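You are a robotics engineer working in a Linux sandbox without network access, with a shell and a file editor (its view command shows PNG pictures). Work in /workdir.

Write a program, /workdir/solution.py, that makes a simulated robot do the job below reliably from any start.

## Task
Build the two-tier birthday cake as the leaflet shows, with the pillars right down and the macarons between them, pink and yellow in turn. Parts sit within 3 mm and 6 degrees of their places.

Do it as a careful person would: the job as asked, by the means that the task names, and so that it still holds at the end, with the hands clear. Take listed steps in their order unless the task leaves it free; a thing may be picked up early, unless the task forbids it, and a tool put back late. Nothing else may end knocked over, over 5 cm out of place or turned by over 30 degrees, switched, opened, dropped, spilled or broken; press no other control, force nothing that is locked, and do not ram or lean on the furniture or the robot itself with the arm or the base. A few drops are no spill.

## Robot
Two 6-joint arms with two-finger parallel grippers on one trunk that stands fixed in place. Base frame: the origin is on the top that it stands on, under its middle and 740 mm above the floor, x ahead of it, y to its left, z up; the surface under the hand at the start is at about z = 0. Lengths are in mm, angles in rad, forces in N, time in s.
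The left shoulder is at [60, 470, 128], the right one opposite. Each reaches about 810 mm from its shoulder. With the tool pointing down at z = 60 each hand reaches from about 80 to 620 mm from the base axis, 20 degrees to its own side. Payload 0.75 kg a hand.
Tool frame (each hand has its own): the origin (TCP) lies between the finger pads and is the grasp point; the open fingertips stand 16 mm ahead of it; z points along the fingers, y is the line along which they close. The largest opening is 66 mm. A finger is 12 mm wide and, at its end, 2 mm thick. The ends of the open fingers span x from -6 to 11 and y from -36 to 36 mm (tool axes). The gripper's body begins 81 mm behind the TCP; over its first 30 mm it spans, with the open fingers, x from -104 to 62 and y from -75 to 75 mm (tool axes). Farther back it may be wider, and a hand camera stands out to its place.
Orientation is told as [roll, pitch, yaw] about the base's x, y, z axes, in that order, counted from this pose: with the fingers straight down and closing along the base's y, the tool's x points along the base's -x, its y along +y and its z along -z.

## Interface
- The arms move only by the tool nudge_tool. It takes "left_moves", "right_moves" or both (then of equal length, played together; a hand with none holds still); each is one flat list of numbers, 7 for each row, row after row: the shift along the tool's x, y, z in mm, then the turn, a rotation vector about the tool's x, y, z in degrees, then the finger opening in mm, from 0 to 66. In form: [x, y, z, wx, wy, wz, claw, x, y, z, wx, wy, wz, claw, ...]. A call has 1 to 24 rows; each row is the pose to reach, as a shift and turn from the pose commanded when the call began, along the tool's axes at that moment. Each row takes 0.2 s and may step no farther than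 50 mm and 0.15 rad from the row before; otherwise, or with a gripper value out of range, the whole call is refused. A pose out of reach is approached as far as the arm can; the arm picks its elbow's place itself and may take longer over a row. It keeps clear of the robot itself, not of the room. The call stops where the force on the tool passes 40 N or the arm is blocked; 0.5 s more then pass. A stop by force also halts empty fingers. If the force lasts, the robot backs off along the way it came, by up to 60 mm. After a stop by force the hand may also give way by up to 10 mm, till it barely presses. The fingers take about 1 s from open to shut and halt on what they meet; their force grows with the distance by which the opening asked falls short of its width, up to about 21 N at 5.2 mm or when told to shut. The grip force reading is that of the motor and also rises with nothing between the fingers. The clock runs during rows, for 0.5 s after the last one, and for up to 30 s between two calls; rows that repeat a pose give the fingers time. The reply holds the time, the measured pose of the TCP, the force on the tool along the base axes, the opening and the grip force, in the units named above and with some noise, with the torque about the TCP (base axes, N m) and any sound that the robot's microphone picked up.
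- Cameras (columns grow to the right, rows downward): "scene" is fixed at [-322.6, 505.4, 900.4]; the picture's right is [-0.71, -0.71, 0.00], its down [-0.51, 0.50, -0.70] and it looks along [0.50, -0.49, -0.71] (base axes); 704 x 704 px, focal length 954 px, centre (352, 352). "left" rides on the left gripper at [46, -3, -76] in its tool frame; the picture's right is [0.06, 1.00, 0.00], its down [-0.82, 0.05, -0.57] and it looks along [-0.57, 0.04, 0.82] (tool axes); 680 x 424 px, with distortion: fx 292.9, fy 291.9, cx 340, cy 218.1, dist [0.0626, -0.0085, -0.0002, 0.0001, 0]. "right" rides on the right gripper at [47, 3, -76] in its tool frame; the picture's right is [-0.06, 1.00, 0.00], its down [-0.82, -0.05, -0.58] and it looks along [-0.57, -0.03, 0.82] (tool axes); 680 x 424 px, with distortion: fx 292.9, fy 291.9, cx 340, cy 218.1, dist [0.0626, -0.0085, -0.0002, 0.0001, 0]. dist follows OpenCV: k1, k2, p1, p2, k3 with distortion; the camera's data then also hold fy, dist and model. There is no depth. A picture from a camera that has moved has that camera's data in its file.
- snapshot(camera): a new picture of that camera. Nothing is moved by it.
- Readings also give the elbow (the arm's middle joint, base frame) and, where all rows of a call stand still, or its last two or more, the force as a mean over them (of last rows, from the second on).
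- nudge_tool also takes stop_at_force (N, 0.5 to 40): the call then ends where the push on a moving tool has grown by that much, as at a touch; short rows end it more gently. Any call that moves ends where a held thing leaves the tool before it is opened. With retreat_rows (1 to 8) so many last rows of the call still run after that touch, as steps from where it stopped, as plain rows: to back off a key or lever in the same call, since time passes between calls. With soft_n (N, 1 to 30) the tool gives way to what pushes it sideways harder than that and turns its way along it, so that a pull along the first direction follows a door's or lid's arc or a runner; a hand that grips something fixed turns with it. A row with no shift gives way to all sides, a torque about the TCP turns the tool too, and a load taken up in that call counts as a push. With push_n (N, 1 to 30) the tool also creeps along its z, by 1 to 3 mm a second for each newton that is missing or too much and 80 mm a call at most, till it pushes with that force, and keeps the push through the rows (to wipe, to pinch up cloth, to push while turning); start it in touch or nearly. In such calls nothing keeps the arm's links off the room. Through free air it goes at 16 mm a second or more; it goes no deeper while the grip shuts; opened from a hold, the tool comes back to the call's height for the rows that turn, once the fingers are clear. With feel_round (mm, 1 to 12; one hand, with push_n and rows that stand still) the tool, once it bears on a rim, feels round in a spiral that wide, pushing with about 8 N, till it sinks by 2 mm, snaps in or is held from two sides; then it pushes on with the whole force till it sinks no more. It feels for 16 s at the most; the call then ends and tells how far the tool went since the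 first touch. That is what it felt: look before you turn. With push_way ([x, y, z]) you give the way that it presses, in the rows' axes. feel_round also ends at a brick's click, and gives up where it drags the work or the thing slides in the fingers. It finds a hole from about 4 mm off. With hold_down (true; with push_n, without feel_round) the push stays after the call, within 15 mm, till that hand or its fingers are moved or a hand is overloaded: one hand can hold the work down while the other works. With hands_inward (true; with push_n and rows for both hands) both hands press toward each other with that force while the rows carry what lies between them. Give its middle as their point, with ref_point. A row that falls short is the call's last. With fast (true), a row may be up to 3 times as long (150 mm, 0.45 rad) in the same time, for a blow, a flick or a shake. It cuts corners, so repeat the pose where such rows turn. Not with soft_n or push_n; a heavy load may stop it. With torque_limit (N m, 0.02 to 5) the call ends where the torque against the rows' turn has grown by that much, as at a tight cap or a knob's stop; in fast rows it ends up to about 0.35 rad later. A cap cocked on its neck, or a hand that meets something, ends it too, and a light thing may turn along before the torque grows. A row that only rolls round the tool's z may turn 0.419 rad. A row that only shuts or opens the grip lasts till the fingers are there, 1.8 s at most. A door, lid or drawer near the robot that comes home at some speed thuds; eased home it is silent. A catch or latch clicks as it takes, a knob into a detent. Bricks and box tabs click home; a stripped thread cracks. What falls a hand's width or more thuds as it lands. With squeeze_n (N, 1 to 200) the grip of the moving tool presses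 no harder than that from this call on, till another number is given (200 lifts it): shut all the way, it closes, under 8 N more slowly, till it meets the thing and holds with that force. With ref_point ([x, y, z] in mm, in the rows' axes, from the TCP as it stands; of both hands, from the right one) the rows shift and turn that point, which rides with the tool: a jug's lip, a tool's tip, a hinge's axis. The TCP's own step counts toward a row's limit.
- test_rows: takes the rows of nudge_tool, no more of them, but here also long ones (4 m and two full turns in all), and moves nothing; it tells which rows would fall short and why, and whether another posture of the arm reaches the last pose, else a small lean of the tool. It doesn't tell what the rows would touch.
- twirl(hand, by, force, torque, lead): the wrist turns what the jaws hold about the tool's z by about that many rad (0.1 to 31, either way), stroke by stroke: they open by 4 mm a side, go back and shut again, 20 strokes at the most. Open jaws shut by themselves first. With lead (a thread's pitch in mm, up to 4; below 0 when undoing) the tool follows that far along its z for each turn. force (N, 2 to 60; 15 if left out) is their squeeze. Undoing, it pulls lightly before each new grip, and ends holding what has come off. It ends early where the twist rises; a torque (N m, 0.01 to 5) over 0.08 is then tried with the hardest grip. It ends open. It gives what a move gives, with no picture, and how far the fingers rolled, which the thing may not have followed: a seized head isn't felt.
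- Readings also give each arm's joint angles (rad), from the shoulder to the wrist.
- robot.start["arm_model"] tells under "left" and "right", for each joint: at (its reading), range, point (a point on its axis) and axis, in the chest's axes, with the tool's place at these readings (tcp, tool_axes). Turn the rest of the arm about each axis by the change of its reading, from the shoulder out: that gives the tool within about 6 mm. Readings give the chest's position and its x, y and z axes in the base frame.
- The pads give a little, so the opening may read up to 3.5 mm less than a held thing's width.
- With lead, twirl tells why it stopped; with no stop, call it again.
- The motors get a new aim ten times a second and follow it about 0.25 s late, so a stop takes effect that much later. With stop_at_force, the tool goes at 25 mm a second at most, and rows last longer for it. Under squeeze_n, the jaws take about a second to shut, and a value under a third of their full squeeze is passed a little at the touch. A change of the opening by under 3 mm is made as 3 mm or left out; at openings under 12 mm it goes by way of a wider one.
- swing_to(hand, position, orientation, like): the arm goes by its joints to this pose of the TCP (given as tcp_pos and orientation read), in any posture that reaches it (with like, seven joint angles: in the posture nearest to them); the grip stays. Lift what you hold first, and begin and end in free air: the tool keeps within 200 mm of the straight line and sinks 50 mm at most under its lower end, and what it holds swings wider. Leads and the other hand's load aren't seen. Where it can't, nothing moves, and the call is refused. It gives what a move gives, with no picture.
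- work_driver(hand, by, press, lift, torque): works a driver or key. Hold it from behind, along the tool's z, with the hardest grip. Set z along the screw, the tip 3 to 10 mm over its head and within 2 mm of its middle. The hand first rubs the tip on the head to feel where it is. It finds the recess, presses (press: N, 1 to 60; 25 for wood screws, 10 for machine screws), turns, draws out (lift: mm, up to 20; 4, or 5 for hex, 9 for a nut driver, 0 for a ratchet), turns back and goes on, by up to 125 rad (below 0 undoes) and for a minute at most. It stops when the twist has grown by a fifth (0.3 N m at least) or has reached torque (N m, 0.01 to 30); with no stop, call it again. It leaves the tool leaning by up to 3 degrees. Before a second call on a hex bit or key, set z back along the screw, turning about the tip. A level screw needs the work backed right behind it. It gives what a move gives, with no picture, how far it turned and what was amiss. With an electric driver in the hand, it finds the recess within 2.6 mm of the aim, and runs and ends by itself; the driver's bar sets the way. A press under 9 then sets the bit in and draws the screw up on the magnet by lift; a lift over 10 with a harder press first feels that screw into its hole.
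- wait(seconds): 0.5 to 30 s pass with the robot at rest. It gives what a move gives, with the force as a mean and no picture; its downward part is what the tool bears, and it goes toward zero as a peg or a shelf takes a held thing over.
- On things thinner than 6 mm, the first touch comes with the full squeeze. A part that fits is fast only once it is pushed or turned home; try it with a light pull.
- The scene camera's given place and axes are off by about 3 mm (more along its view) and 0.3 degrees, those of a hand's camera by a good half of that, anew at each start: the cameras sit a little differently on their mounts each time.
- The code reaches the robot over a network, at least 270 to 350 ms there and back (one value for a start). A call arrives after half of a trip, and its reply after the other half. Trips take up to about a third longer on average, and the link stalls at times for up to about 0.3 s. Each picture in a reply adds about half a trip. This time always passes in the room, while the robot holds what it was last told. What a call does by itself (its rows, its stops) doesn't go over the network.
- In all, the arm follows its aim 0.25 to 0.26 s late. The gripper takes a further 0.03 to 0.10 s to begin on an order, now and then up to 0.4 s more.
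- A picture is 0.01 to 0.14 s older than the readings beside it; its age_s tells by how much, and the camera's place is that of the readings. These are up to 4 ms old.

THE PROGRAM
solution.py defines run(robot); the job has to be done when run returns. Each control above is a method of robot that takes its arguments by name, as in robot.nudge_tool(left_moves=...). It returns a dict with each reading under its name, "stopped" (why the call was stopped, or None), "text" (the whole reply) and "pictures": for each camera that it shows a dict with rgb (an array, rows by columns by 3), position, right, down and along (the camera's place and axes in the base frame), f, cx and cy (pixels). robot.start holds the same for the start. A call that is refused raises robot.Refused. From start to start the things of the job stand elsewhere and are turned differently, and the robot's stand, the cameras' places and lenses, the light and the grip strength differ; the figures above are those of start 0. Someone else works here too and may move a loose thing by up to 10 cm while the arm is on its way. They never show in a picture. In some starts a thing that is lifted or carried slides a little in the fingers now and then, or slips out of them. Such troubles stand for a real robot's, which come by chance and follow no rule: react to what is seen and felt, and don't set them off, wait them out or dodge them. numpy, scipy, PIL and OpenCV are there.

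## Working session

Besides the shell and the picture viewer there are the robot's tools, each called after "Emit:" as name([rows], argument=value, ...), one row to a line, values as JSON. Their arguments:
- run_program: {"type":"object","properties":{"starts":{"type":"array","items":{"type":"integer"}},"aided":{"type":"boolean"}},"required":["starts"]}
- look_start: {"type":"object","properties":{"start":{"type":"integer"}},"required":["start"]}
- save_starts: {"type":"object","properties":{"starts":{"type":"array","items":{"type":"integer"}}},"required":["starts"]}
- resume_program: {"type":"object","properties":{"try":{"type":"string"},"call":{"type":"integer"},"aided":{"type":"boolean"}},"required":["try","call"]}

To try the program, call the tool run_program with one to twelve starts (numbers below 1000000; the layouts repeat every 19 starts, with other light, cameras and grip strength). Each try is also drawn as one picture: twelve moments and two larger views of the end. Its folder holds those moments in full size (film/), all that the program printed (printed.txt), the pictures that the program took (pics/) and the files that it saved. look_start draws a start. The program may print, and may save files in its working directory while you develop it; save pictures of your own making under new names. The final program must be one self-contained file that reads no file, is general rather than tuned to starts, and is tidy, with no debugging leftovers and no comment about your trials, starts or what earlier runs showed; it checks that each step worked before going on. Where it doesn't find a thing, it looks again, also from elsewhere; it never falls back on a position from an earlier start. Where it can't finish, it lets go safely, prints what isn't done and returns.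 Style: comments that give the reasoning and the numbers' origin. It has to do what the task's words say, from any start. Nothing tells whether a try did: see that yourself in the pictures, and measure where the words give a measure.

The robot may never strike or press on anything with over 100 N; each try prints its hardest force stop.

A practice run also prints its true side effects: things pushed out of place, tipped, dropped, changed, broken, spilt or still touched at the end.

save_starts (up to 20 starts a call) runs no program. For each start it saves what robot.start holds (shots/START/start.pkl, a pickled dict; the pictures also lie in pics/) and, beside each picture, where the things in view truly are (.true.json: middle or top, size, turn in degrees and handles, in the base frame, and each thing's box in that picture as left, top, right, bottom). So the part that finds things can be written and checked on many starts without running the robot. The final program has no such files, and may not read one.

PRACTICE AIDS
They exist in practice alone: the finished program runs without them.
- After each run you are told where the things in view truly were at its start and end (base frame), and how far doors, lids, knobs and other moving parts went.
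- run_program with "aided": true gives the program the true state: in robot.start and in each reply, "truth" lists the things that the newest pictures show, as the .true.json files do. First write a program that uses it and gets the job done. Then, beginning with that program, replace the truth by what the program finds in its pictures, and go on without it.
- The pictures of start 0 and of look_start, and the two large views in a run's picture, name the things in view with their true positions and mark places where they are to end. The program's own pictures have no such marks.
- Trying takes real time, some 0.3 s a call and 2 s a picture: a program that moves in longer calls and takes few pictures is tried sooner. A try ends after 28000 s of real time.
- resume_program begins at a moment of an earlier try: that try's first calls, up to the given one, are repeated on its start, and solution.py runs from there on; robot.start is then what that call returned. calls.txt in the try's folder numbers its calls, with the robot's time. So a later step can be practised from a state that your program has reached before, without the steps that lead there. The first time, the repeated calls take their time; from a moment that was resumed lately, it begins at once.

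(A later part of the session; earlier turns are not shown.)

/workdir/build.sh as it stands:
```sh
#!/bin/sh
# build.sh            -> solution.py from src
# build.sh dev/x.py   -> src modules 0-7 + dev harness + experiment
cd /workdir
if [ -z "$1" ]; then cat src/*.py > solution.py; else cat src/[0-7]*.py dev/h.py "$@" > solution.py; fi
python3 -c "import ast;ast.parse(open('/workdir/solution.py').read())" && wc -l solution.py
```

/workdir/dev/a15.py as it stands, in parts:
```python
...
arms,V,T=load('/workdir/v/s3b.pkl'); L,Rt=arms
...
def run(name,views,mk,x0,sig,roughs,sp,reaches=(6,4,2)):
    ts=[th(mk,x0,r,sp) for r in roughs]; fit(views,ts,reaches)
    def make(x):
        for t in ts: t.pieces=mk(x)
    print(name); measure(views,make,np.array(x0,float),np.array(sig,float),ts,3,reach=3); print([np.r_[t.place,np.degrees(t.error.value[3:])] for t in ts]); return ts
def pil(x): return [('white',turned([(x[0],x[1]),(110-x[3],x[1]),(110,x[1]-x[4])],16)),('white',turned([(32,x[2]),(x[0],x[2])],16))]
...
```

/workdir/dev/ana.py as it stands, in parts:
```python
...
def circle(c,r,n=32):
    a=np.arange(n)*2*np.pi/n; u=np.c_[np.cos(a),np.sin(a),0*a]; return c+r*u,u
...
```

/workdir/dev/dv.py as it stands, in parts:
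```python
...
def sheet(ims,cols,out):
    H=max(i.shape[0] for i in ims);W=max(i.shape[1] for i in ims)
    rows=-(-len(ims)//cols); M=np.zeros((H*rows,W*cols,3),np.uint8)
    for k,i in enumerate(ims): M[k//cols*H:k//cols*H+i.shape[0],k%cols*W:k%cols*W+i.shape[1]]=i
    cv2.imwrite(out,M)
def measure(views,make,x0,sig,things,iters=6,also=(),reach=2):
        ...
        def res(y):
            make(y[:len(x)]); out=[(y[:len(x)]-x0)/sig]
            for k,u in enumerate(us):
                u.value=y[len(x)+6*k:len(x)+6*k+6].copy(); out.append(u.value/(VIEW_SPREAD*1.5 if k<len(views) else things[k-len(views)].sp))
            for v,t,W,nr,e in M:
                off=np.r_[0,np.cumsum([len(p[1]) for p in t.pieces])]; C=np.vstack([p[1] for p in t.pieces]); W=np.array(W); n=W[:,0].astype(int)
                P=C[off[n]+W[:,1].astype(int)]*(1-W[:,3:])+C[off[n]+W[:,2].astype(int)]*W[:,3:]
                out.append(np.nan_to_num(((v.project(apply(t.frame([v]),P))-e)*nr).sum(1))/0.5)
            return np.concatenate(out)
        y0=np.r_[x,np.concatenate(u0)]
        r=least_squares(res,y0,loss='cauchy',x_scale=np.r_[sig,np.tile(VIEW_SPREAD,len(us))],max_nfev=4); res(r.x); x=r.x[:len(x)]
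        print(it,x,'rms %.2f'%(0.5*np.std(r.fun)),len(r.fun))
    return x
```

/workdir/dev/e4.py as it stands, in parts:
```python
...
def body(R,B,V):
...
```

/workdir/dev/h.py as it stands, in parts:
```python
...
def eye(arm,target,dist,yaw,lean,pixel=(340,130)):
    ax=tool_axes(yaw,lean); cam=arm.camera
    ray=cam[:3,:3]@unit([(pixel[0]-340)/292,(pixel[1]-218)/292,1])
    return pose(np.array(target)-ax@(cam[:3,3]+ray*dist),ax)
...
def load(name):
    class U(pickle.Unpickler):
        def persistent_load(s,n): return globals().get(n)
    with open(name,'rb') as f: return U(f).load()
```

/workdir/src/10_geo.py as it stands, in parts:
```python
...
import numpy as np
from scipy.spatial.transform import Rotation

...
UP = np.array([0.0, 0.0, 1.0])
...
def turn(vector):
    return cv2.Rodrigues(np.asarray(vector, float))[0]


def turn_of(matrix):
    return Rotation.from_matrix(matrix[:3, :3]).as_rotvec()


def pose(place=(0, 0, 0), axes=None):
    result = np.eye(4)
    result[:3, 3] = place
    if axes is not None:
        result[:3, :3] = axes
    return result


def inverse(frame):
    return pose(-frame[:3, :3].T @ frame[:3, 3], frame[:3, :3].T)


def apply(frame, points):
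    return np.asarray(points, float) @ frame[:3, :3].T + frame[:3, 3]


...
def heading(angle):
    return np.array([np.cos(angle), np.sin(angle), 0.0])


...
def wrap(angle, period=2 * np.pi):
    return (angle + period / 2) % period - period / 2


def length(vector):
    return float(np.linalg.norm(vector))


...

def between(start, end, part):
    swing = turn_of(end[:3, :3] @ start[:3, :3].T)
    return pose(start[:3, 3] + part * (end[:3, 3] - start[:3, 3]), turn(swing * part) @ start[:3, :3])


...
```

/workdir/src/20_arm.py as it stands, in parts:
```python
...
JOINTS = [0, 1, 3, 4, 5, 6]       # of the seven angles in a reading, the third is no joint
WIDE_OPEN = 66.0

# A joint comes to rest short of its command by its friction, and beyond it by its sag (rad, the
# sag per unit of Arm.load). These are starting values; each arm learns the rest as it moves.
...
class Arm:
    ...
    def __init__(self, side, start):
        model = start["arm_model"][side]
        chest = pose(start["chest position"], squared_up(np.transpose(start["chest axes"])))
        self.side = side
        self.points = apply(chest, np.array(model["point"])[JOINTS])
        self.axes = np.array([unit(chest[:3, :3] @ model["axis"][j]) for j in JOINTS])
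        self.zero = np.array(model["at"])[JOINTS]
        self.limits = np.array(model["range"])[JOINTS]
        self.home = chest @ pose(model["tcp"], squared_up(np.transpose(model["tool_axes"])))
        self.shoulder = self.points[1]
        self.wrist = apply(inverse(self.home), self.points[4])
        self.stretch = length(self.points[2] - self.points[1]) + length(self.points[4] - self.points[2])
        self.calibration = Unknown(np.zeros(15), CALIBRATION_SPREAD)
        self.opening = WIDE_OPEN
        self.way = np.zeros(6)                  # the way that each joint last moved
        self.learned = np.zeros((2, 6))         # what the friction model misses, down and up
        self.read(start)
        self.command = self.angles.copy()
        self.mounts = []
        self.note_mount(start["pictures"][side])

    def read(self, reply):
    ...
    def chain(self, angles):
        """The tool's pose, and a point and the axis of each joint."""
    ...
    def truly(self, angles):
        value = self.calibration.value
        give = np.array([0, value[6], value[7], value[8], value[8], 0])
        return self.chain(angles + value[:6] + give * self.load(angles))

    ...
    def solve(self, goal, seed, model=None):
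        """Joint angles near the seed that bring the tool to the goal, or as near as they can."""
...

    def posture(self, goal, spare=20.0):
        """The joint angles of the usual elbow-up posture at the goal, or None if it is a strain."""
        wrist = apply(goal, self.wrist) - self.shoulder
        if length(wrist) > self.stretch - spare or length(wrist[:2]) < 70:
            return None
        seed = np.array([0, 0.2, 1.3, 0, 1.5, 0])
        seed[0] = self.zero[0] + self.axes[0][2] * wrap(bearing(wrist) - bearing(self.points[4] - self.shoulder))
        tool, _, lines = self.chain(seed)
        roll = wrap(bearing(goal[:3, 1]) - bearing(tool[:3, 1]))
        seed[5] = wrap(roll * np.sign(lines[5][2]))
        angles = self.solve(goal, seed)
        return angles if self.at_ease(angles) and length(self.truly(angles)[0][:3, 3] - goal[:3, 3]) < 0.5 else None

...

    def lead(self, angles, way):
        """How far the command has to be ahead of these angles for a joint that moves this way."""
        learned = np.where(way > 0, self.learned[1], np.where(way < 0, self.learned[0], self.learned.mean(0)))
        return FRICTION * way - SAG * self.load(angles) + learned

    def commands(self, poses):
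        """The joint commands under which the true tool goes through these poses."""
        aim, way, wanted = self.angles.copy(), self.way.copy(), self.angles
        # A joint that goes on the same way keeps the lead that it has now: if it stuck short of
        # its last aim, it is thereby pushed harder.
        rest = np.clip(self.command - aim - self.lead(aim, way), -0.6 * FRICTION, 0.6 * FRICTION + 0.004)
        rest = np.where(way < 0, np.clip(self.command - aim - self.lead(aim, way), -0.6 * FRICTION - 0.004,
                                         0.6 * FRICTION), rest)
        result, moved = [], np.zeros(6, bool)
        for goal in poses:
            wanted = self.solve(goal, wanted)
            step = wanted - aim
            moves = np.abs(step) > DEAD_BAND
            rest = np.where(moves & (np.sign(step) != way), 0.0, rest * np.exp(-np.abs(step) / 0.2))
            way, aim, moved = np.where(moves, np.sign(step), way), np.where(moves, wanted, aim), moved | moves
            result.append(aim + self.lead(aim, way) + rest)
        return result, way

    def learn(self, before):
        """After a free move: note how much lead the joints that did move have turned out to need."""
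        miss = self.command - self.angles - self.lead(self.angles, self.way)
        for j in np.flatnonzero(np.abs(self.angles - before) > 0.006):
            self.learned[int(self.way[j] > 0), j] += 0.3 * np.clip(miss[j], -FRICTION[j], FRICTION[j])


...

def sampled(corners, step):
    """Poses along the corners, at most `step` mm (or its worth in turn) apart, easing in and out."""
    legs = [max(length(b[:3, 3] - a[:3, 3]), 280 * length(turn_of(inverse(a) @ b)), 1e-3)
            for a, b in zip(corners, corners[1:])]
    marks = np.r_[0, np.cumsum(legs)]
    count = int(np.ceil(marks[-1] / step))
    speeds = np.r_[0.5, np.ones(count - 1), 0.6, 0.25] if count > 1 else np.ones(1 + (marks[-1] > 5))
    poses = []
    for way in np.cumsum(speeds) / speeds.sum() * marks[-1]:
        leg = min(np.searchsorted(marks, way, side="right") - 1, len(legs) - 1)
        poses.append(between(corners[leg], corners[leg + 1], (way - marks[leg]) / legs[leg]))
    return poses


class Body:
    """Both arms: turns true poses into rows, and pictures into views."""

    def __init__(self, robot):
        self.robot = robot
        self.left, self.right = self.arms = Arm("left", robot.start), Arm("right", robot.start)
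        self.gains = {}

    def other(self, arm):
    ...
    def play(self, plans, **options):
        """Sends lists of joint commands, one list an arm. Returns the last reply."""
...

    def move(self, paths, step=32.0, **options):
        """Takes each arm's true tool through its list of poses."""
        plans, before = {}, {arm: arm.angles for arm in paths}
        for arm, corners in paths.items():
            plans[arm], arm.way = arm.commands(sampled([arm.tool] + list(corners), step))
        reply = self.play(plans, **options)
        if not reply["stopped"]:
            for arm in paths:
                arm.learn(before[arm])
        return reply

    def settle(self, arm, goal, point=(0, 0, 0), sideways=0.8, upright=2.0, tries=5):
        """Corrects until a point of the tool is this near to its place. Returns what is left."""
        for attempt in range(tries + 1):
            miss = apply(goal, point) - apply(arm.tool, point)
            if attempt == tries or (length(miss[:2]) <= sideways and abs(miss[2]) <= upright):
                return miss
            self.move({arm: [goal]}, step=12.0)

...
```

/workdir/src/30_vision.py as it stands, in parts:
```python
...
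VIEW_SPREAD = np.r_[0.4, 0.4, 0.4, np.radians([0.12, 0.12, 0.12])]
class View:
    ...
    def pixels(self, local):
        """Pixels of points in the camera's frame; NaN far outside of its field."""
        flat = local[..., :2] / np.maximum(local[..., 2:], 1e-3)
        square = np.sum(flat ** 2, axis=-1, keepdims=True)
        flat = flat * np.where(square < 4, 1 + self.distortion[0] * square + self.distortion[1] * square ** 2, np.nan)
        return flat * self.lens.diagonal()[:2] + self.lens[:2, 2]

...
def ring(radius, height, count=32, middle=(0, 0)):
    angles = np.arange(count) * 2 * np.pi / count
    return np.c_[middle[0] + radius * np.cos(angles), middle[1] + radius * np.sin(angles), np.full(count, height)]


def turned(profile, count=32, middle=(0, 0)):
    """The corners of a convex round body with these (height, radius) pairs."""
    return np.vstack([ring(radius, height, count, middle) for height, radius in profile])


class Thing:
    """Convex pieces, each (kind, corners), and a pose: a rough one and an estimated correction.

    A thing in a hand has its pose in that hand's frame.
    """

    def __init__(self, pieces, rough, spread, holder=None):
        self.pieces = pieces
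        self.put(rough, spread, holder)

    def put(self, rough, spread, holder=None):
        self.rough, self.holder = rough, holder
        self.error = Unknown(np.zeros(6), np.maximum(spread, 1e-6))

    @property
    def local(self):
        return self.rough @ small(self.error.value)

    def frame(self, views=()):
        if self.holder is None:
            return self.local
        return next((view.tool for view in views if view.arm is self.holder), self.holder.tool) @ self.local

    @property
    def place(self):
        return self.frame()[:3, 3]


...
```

View /workdir/v/a.png

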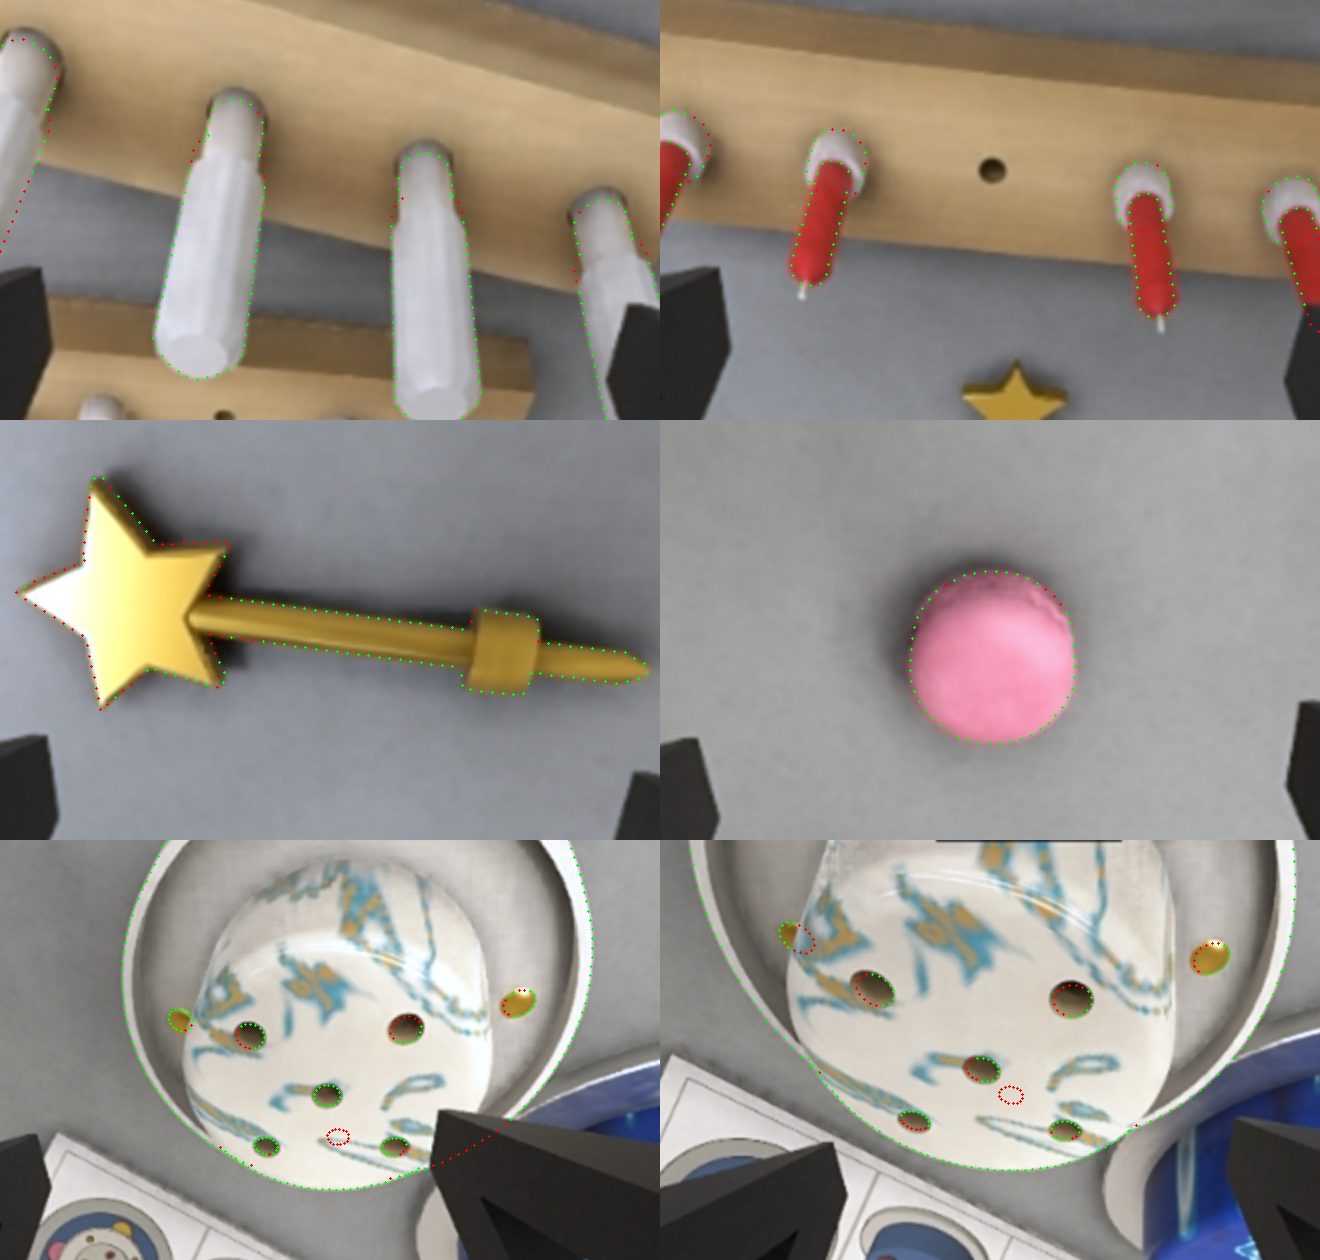

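```bash
cd /workdir && python3 - <<'EOF'
s=open('dev/dv.py').read()
old=s[s.index("        r=least_squares(res,y0"):s.index("    return x")]
new='''        sc=np.r_[sig,np.tile(VIEW_SPREAD,len(views)),np.concatenate([t.sp for t in things])]; y=y0
        for _ in range(2):
            r=res(y); J=np.array([(res(y+0.01*sc*e)-r)/.01 for e in np.eye(len(y))]).T; w=1/(1+(r/1.5)**2); w[:len(y)]=1
            y=y-sc*np.linalg.solve(J.T@(J*w[:,None]),J.T@(w*r))
        r=res(y); x=y[:len(x)]
        if it==iters-1: print(it,x,'med %.2f'%(0.5*np.median(abs(r))),len(r))
'''
s=s.replace(old,new).replace("VIEW_SPREAD*1.5","VIEW_SPREAD*3"); open('dev/dv.py','w').write(s)
EOF
cd dev && sed -i 's/ts,3,reach=3/ts,5,reach=3/' a15.py && python3 a15.py
```

```text
pillar
4 [48.78  8.15  6.24  5.17  4.35] med 0.18 745
[array([191.56, 357.77,   4.  ,   0.27,  -0.92,  -0.  ]), array([184.11, 312.11,   4.  ,   0.07,  -0.88,  -0.  ]), array([176.22, 266.54,   4.  ,  -0.18,  -0.58,  -0.  ]), array([169.06, 221.18,   4.  ,  -0.27,  -0.59,   0.  ])]
candle
4 [31.09  4.66 69.8  74.99  7.32] med 0.20 618
[array([290.09, 344.87,   4.  ,   0.12,  -0.63,  -0.  ]), array([290.51, 304.26,   4.  ,  -0.03,  -0.6 ,  -0.  ]), array([291.06, 223.3 ,   4.  ,  -0.09,  -0.34,   0.  ]), array([291.19, 183.05,   4.  ,   0.19,  -0.01,   0.  ])]
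[-1.   -0.05 -0.03]
star
4 [22.31  2.79 33.02  3.41 20.58 10.52  3.18  5.16] med 0.21 659
[array([491.49, 285.69,   9.13,  -0.  ,  -0.04,   0.06])]
mac
4 [14.    5.31 17.75  1.71 15.63] med 0.18 116
[array([ 268.92, -364.41,   -0.  ,   -0.  ,    0.  ,   -0.  ])]
tier
4 [15.35 46.86  4.29  4.63 30.04  4.18  5.01 55.97] med 0.10 1832
[array([ 315.55, -212.36,   50.  ,    0.  ,    0.  ,    0.54])]
```

```bash
cd /workdir
python3 - <<'EOF'
s=open('src/10_geo.py').read()
s=s.replace('''def between(start, end, part):''','''def angle_about(axis, start, end):
    """The turn about the axis that brings one direction as near as can be to another."""
    return np.arctan2(axis @ np.cross(start, end), start @ end - (start @ axis) * (end @ axis))


def between(start, end, part):''')
open('src/10_geo.py','w').write(s)
s=open('src/20_arm.py').read()
old=s[s.index("    def posture(self"):s.index("    def lead(self")]
new='''    def posture(self, goal):
        """The joint angles, elbow up, for a pose of the tool; None where the arm is not at ease.

        This is the closed form for the arm as read, which is near enough to plan with.
        """
        wrist = apply(goal, self.wrist) - self.shoulder
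        upper, fore = self.points[2] - self.shoulder, self.points[4] - self.points[2]
        if not 150 < length(wrist) < length(upper) + length(fore) - SPARE_REACH or length(wrist[:2]) < 70:
            return None
        bend = np.arccos((wrist @ wrist - upper @ upper - fore @ fore) / (2 * length(upper) * length(fore)))
        steps = np.zeros(6)
        steps[0] = angle_about(self.axes[0], upper + fore, wrist)
        steps[2] = bend - angle_about(self.axes[2], upper, fore)
        swing, elbow = turn(self.axes[0] * steps[0]), turn(self.axes[2] * steps[2])
        steps[1] = angle_about(self.axes[1], upper + elbow @ fore, swing.T @ wrist)
        rest = (swing @ turn(self.axes[1] * steps[1]) @ elbow).T @ goal[:3, :3] @ self.home[:3, :3].T
        steps[4] = np.arccos(np.clip(self.axes[3] @ rest @ self.axes[5], -1, 1)) - self.zero[4]
        pitch = turn(self.axes[4] * steps[4])
        steps[3] = angle_about(self.axes[3], pitch @ self.axes[5], rest @ self.axes[5])
        rest = (turn(self.axes[3] * steps[3]) @ pitch).T @ rest
        steps[5] = angle_about(self.axes[5], self.axes[4], rest @ self.axes[4])
        angles = wrap(self.zero + steps)
        # Clear of the joints' ends, and of the straight wrist, where two of them spin wildly.
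        inside = (angles > self.limits[:, 0] + 0.12) & (angles < self.limits[:, 1] - 0.12)
        return angles if inside.all() and angles[4] > 0.3 else None

    def line(self, corners, seed=None):
        """The postures along straight lines through these poses, from the seed's posture on."""
        postures = [self.angles if seed is None else seed]
        start = self.truly(postures[0])[0]
        for end in corners:
            count = int(span(start, end) / 20) + 1
            for k in range(count):
                postures.append(self.solve(between(start, end, (k + 1) / count), postures[-1]))
            start = end
        return postures

    def paced(self, postures, step):
        """Postures along a way, the tool at most `step` mm on from each to the next, easing in and out."""
        fine = np.vstack([postures[0]] + [np.linspace(a, b, int(np.abs(b - a).max() / 0.1) + 2)[1:]
                                          for a, b in zip(postures, postures[1:])])
        tools = [self.chain(angles)[0] for angles in fine]
        legs = np.maximum([span(a, b) for a, b in zip(tools, tools[1:])], 180 * np.abs(np.diff(fine, axis=0)).max(1))
        marks = np.r_[0, np.cumsum(legs + 1e-6)]
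        count = int(np.ceil(marks[-1] / step))
        speeds = np.r_[0.5, np.ones(count - 1), 0.6, 0.25] if count > 1 else np.ones(1 + (marks[-1] > 5))
        ways = np.cumsum(speeds) / speeds.sum() * marks[-1]
        return np.transpose([np.interp(ways, marks, column) for column in fine.T])

'''
s=s.replace(old,new)
s=s.replace("        self.stretch = length(self.points[2] - self.points[1]) + length(self.points[4] - self.points[2])\n","")
s=s.replace("WIDE_OPEN = 66.0\n","WIDE_OPEN = 66.0\nSPARE_REACH = 14.0                # the last of the reach is kept for sag and corrections\n")
s=s.replace('''    def commands(self, poses):
        """The joint commands under which the true tool goes through these poses."""
        aim, way, wanted = self.angles.copy(), self.way.copy(), self.angles''','''    def commands(self, postures):
        """The joint commands under which the arm goes through these postures."""
        aim, way = self.angles.copy(), self.way.copy()''')
s=s.replace('''        for goal in poses:
            wanted = self.solve(goal, wanted)
''','''        for wanted in postures:
''')
old=s[s.index("def sampled("):s.index("class Body")]
s=s.replace(old,'''def span(start, end):
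    """The way between two poses in mm; a turn counts as the arc of a point 280 mm out."""
    return max(length(end[:3, 3] - start[:3, 3]), 280 * length(turn_of(inverse(start) @ end)))


''')
old=s[s.index("    def move(self, paths"):s.index("    def settle(")]
s=s.replace(old,'''    def follow(self, arm, postures, step=40.0, **options):
        """Takes an arm through these postures. Returns whether it ran to the end."""
        before = arm.angles
        plan, arm.way = arm.commands(arm.paced(postures, step))
        if self.play({arm: plan}, **options)["stopped"]:
            return False
        arm.learn(before)
        return True

    def move(self, arm, *corners, step=25.0, **options):
        """Takes the true tool along straight lines through these poses."""
        return self.follow(arm, arm.line(corners), step, **options)

''')
s=s.replace("self.move({arm: [goal]}, step=12.0)","self.move(arm, goal, step=12.0)")
open('src/20_arm.py','w').write(s)
EOF
cat > src/40_things.py <<'EOF'
# ------------------------------------------------------------------------------------------------
# The things. Their sizes are measured on the parts; their places on the leaflet's "from above".
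# ------------------------------------------------------------------------------------------------

CAKE_TOP = 70.0
PILLAR_HOLES = np.array([[40.0, 40, CAKE_TOP], [-40, 40, CAKE_TOP], [-40, -40, CAKE_TOP], [40, -40, CAKE_TOP]])
MACARON_RING = 72.0
MACARON_HEIGHT = 21.0
RISER_TOP = 50.0
PLATE_RADIUS, RIM_TOP, TIER_TOP = 72.0, 15.5, 46.0      # the tier's frame is on the plate's underside
STAR_HOLE = np.array([0.0, 0, TIER_TOP])
CANDLE_HOLES = np.array([STAR_HOLE + 30 * heading(k * np.pi / 2) for k in range(4)])


def drum(radius, low, high):
    return slab(0, 0, low, high, radius)


def slab(half_x, half_y, low, high, rounding=0.0, seat=np.eye(4)):
    """A solid to keep clear of: its pose, and the half sides, rounding and half height of a prism."""
    return seat @ pose([0, 0, (low + high) / 2]), (half_x, half_y, rounding, (high - low) / 2)


def cuboid(half_x, half_y, low, high):
    return np.array(list(itertools.product((-half_x, half_x), (-half_y, half_y), (low, high))), float)


class Shape:
    """What a kind of thing looks like (pieces) and what room it takes (solids)."""

    def __init__(self, name, pieces, solids, **measures):
        self.name, self.pieces, self.solids = name, pieces, solids
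        vars(self).update(measures)


def star_points():
    """The five points of the star, whose middle is 95.3 mm up the stick; they stand 20.7 mm out."""
    corners = ((20.7, 0), (10.5, np.pi / 5), (10.5, -np.pi / 5), (0.1, np.pi))
    return [("gold", np.array([(radius * np.sin(way + offset), side, 95.3 + radius * np.cos(way + offset))
                               for side in (-3.3, 3.3) for radius, offset in corners]))
            for way in np.arange(5) * 2 * np.pi / 5]


CAKE = Shape("large cake",
             [("blue", turned([(11, 95.5), (64, 95.5), (68.3, 93.8), (CAKE_TOP, 89.5)], 72))]
             + [("sponge", ring(7.5, CAKE_TOP, 24, hole)) for hole in PILLAR_HOLES],
             [drum(96, 0, CAKE_TOP), drum(118, 0, 12)])
TIER = Shape("top tier",
             [("white", turned([(0, PLATE_RADIUS), (RIM_TOP, PLATE_RADIUS)], 48)),
              ("white", turned([(RIM_TOP, 46.6), (42, 46.6), (TIER_TOP, 42.6)], 36))]
             + [("sponge", ring(4.6, TIER_TOP, 16, hole)) for hole in (*CANDLE_HOLES, STAR_HOLE)]
             + [("gold", turned([(4.2, 5), (5.7, 3)], 16, hole)) for hole in PILLAR_HOLES],
             [drum(46.6, 0, TIER_TOP), drum(PLATE_RADIUS, -8, RIM_TOP)])
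RISER = Shape("riser", [], [drum(39, 0, RISER_TOP)])
MACARONS = {colour: Shape(colour + " macaron",
                          [(colour, turned([(0, 14), (5.3, 17.8), (15.7, 17.8), (19.3, 15.6), (MACARON_HEIGHT, 11)], 24))],
                          [drum(18, 0, MACARON_HEIGHT)], colour=colour)
            for colour in ("pink", "yellow")}

# A rod's frame is at its tip, z along it. `spike` goes into the cake, and it may be gripped at the
# heights `holds`, where it is `width` thick. Lying down, its axis is at the heights `lying` at
# both ends.
PILLAR = Shape("pillar",
               [("white", turned([(49, 8), (105, 8), (110, 4)], 16)), ("white", turned([(4, 6.1), (49, 6.1)], 16))],
               [drum(8, 49, 110), drum(6.1, 0, 49)],
               long=110.0, spike=49.0, holds=(92.0, 80.0, 68.0), width=16.0, lying=(8.0, 8.0))
CANDLE = Shape("candle",
               [("red", turned([(31.5, 4.5), (70, 4.5), (75, 1.2)], 16)), ("white", turned([(22, 7), (31.5, 7)], 16)),
                ("white", turned([(0, 1), (5, 2.8), (22, 2.8)], 12))],
               [drum(4.5, 31, 81), drum(7, 22, 32), drum(2.8, 0, 22)],
               long=81.0, spike=22.0, holds=(62.0, 52.0, 44.0), width=9.0, lying=(8.8, 3.9))
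STAR = Shape("star",
             [("gold", turned([(0, 1), (5, 2.8), (22, 2.8)], 12)), ("gold", turned([(22, 7), (33, 7)], 16)),
              ("gold", turned([(33, 3.4), (85, 3.4)], 12))] + star_points(),
             [slab(20, 4, 96, 106), slab(13, 4, 78, 116), drum(3.4, 33, 85), drum(7, 22, 33), drum(2.8, 0, 22)],
             long=116.0, spike=22.0, holds=(52.0, 46.0), width=7.0, lying=(8.0, 3.8))

# The rods stand 4 mm above the work top, in the `slots` along their block.
PILLAR_BLOCK = Shape("pillar block", [("wood", cuboid(90, 25, 0, 36))], [slab(90, 25, 0, 36)],
                     top=36.0, rod=PILLAR, slots=(-67.5, -22.5, 22.5, 67.5))
CANDLE_BLOCK = Shape("candle block", [("wood", cuboid(100, 25, 0, 26))], [slab(100, 25, 0, 26)],
                     top=26.0, rod=CANDLE, slots=(-80.0, -40.0, 40.0, 80.0))
ROD_FOOT = 4.0

# The leaflet's frame is at the middle of its lower edge, x into it; its face leans back.
LEAFLET_FACE = pose((0, 0, 0), turn([0, np.radians(25), 0]))
LEAFLET = Shape("leaflet", [("white", apply(LEAFLET_FACE, cuboid(0.5, 210, 0, 297)))],
                [slab(50, 210, -50, 297, seat=LEAFLET_FACE @ pose([50, 0, 0]))])

# The robot's own feet and its trunk, which leans back from its foot.
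ROBOT = Shape("robot", [], [slab(0, 0, 0, 85, 105, pose([60, side * 470, 0])) for side in (-1, 1)]
              + [drum(55, 0, 50), slab(0, 0, 0, 800, 24, pose((0, 0, 0), turn([0, -0.2, 0])))])

# A finger's sections: z, from and to in x, and from and to in y counted from half the opening.
FINGER = np.array([[16.6, -1.15, 8.55, -0.3, 1.7], [-19.4, -15.9, 15.8, 4.0, 17.2]])
FINGER_ROOM = np.array([[16.6, -2, 9, 0, 2], [0, -8.5, 15, 0, 9.5], [-20, -16, 25, 1, 17.5], [-40, -24, 34, 3, 27],
                        [-80, -22, 26, 5, 28]])
PAD = np.array([3.6, 0.0, 9.0])      # the middle of the fingers' solid ends, where they hold best

# The rest of a hand as balls (x, y, z, radius): its rail, its two cameras and its body.
HAND_BALLS = np.array([(x, y, -96, 17) for x in (-8, 13) for y in np.linspace(-62, 62, 7)]
                      + [(50, 0, -84, 15), (-76, 0, -110, 38), (-45, 0, -140, 26)]
                      + [(0, 0, z, 36) for z in (-130, -165, -200)], float)


def finger_corners(sections, opening, side):
    return np.array([(x, side * (opening / 2 + y), section[0])
                     for section in sections for x in section[1:3] for y in section[3:5]])


def finger_balls():
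    """Balls of 1 mm on the skin of one shut finger, closer together near its end."""
    balls = []
    for z in (16, 12, 8, 4, 0, -5, -10, -16, -23, -31, -40, -50, -62, -75):
        low_x, high_x, low_y, high_y = (np.interp(-z, -FINGER_ROOM[:, 0], column) for column in FINGER_ROOM.T[1:])
        apart = 4.5 if z > -12 else 8.0
        xs = np.linspace(low_x + 1, high_x - 1, int((high_x - low_x) / apart) + 2)
        ys = np.linspace(low_y + 1, high_y - 1, int((high_y - low_y) / apart) + 2)
        balls += [(x, y, z, 1.0) for x in xs for y in ys if x in (xs[0], xs[-1]) or y in (ys[0], ys[-1])]
    return np.array(balls)


FINGER_BALLS = finger_balls()


def hand_balls(opening):
    finger = FINGER_BALLS + [0, opening / 2, 0, 0]
    return np.vstack([finger, finger * [1, -1, 1, 1], HAND_BALLS])


def thing_balls(shape):
    """A carried thing as balls, in its own frame."""
    balls = []
    for seat, (half_x, half_y, rounding, half_height) in shape.solids:
        radius = min(rounding + half_y, 10)
        heights = np.linspace(-1, 1, int(half_height / radius) + 2) * max(half_height - radius, 0)
        spots = ring(rounding - radius, 0, 24) if rounding > radius else np.outer([-1, 0, 1], [max(half_x - radius, 0), 0, 0])
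        balls += [(*apply(seat, spot + UP * height), radius) for spot in np.unique(spots, axis=0) for height in heights]
    return np.array(balls)


def moved(frame, balls):
    return np.c_[apply(frame, balls[:, :3]), balls[:, 3]]


def arm_balls(arm, angles, opening, load=None):
    """The whole arm as balls in the base frame; `load` is balls that ride with the tool."""
    tool, points, _ = arm.chain(angles + arm.calibration.value[:6])
    links = np.vstack([np.linspace(points[1], points[2], 8)[4:], np.linspace(points[2], points[4], 8)[1:]])
    hand = hand_balls(opening) if load is None else np.vstack([hand_balls(opening), load])
    return np.vstack([moved(tool, hand), np.c_[links, np.full(len(links), 36.0)]])


class Room:
    """The work top, these things and some loose balls, to measure clearance against."""

    def __init__(self, things, balls=None):
        solids = [(thing.frame() @ seat, sizes) for thing in things for seat, sizes in thing.shape.solids]
        self.backs = np.array([inverse(frame) for frame, _ in solids])
        self.sizes = np.array([sizes for _, sizes in solids])
        self.balls = balls

    def gaps(self, balls):
        """For each ball, the free way to the nearest thing; below zero it is in it."""
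        local = np.abs(balls[:, :3] @ self.backs[:, :3, :3].transpose(0, 2, 1) + self.backs[:, None, :3, 3])
        half_x, half_y, rounding, half_height = self.sizes.T[..., None]
        across = outside(local[..., 0] - half_x, local[..., 1] - half_y) - rounding
        gaps = np.minimum(outside(across, local[..., 2] - half_height).min(axis=0), balls[:, 2])
        if self.balls is not None:
            gaps = np.minimum(gaps, (cdist(balls[:, :3], self.balls[:, :3]) - self.balls[:, 3]).min(axis=1))
        return gaps - balls[:, 3]

    def gap(self, balls):
        return self.gaps(balls).min()


def outside(a, b):
    """The signed distance from the quarter plane where both are below zero."""
    return np.hypot(np.maximum(a, 0), np.maximum(b, 0)) + np.minimum(np.maximum(a, b), 0)


EOF
sed -i 's/^from scipy.spatial.transform import Rotation/from scipy.spatial.distance import cdist\nfrom scipy.spatial.transform import Rotation/' src/10_geo.py
python3 - <<'EOF'
s=open('/workdir/src/30_vision.py').read()
s=s.replace('''    """Convex pieces, each (kind, corners), and a pose: a rough one and an estimated correction.

    A thing in a hand has its pose in that hand's frame.
    """

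    def __init__(self, pieces, rough, spread, holder=None):
        self.pieces = pieces
''','''    """A shape and its pose: a rough one and an estimated correction.

    A thing in a hand has its pose in that hand's frame.
    """

    def __init__(self, shape, rough, spread=0.0, holder=None):
        self.shape, self.pieces = shape, shape.pieces
''')
open('/workdir/src/30_vision.py','w').write(s)
EOF
cat > dev/a16.py <<'EOF'
from dv import *
arms,V,T=load('/workdir/v/s3b.pkl'); L,Rt=arms
rng=np.random.default_rng(0); bad=0
for k in range(300):
    q=rng.uniform([-1,-1,.5,-2.8,.35,-2.9],[2,1,2.7,2.8,2,2.9]); p=L.posture(L.chain(q)[0])
    if p is None: bad+=1
    elif abs(p-q).max()>.02: print(q,p)
print(bad,len(FINGER_BALLS))
ims=[]
for k in (0,2,3,4,6,8):
    v,q,gap=V['hand'][k]; im=np.clip(v.rgb*1.3,0,255).astype(np.uint8)[...,::-1].copy(); b=arm_balls(L,q,gap); loc=apply(inverse(v.camera),b[:,:3])
    for p,r,d in zip(v.pixels(loc),b[:,3],loc[:,2]):
        if np.isfinite(p).all() and d>30: cv2.circle(im,tuple(int(u) for u in p),int(r*292/d) if r>2 else 0,(0,255,0),1)
    ims.append(im[:,100:580])
sheet(ims,3,'/workdir/v/a.png')
EOF
cd dev && python3 a16.py
```

```text
[ 0.21 -0.6   0.7   0.45  0.84  1.  ] [-2.93 -0.29  0.7  -2.8   1.31  1.22]
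[-0.72 -0.99  1.21  2.75  0.79  1.92] [ 2.43 -0.41  1.21 -2.34  0.39 -2.27]
[-0.57 -0.97  1.45  1.47  1.36 -1.02] [ 2.57 -0.66  1.46 -1.8   1.61  0.24]
[ 1.85 -0.94  0.65 -2.64  1.45 -1.62] [-1.29  0.1   0.65  0.58  1.06 -1.87]
[ 0.8  -0.94  1.25 -2.8   1.15  0.63] [-2.34 -0.49  1.25  1.39  0.32 -0.6 ]
[ 1.88 -0.67  0.69 -1.09  1.41 -1.34] [-1.26 -0.21  0.7   2.07  1.65 -1.78]
[-0.77 -0.95  0.97 -2.04  1.66 -2.02] [ 2.37 -0.21  0.97  1.17  1.32 -2.73]
[ 0.7  -0.95  1.03  2.66  0.48 -2.08] [-2.44 -0.27  1.03 -2.63  0.46  0.16]
[ 0.65 -0.94  0.96 -0.29  1.21 -2.17] [-2.49 -0.2   0.96  2.85  1.95 -2.39]
[ 1.58 -0.98  0.93  2.66  1.3  -2.14] [-1.56 -0.14  0.93 -0.78  0.69 -1.62]
[ 0.33 -0.89  1.2   2.31  1.34 -2.33] [-2.81 -0.5   1.21 -1.37  0.82 -1.3 ]
[ 0.72 -0.78  1.07  1.63  0.98  2.48] [-2.42 -0.48  1.07 -2.02  1.16 -2.8 ]
47 240
```

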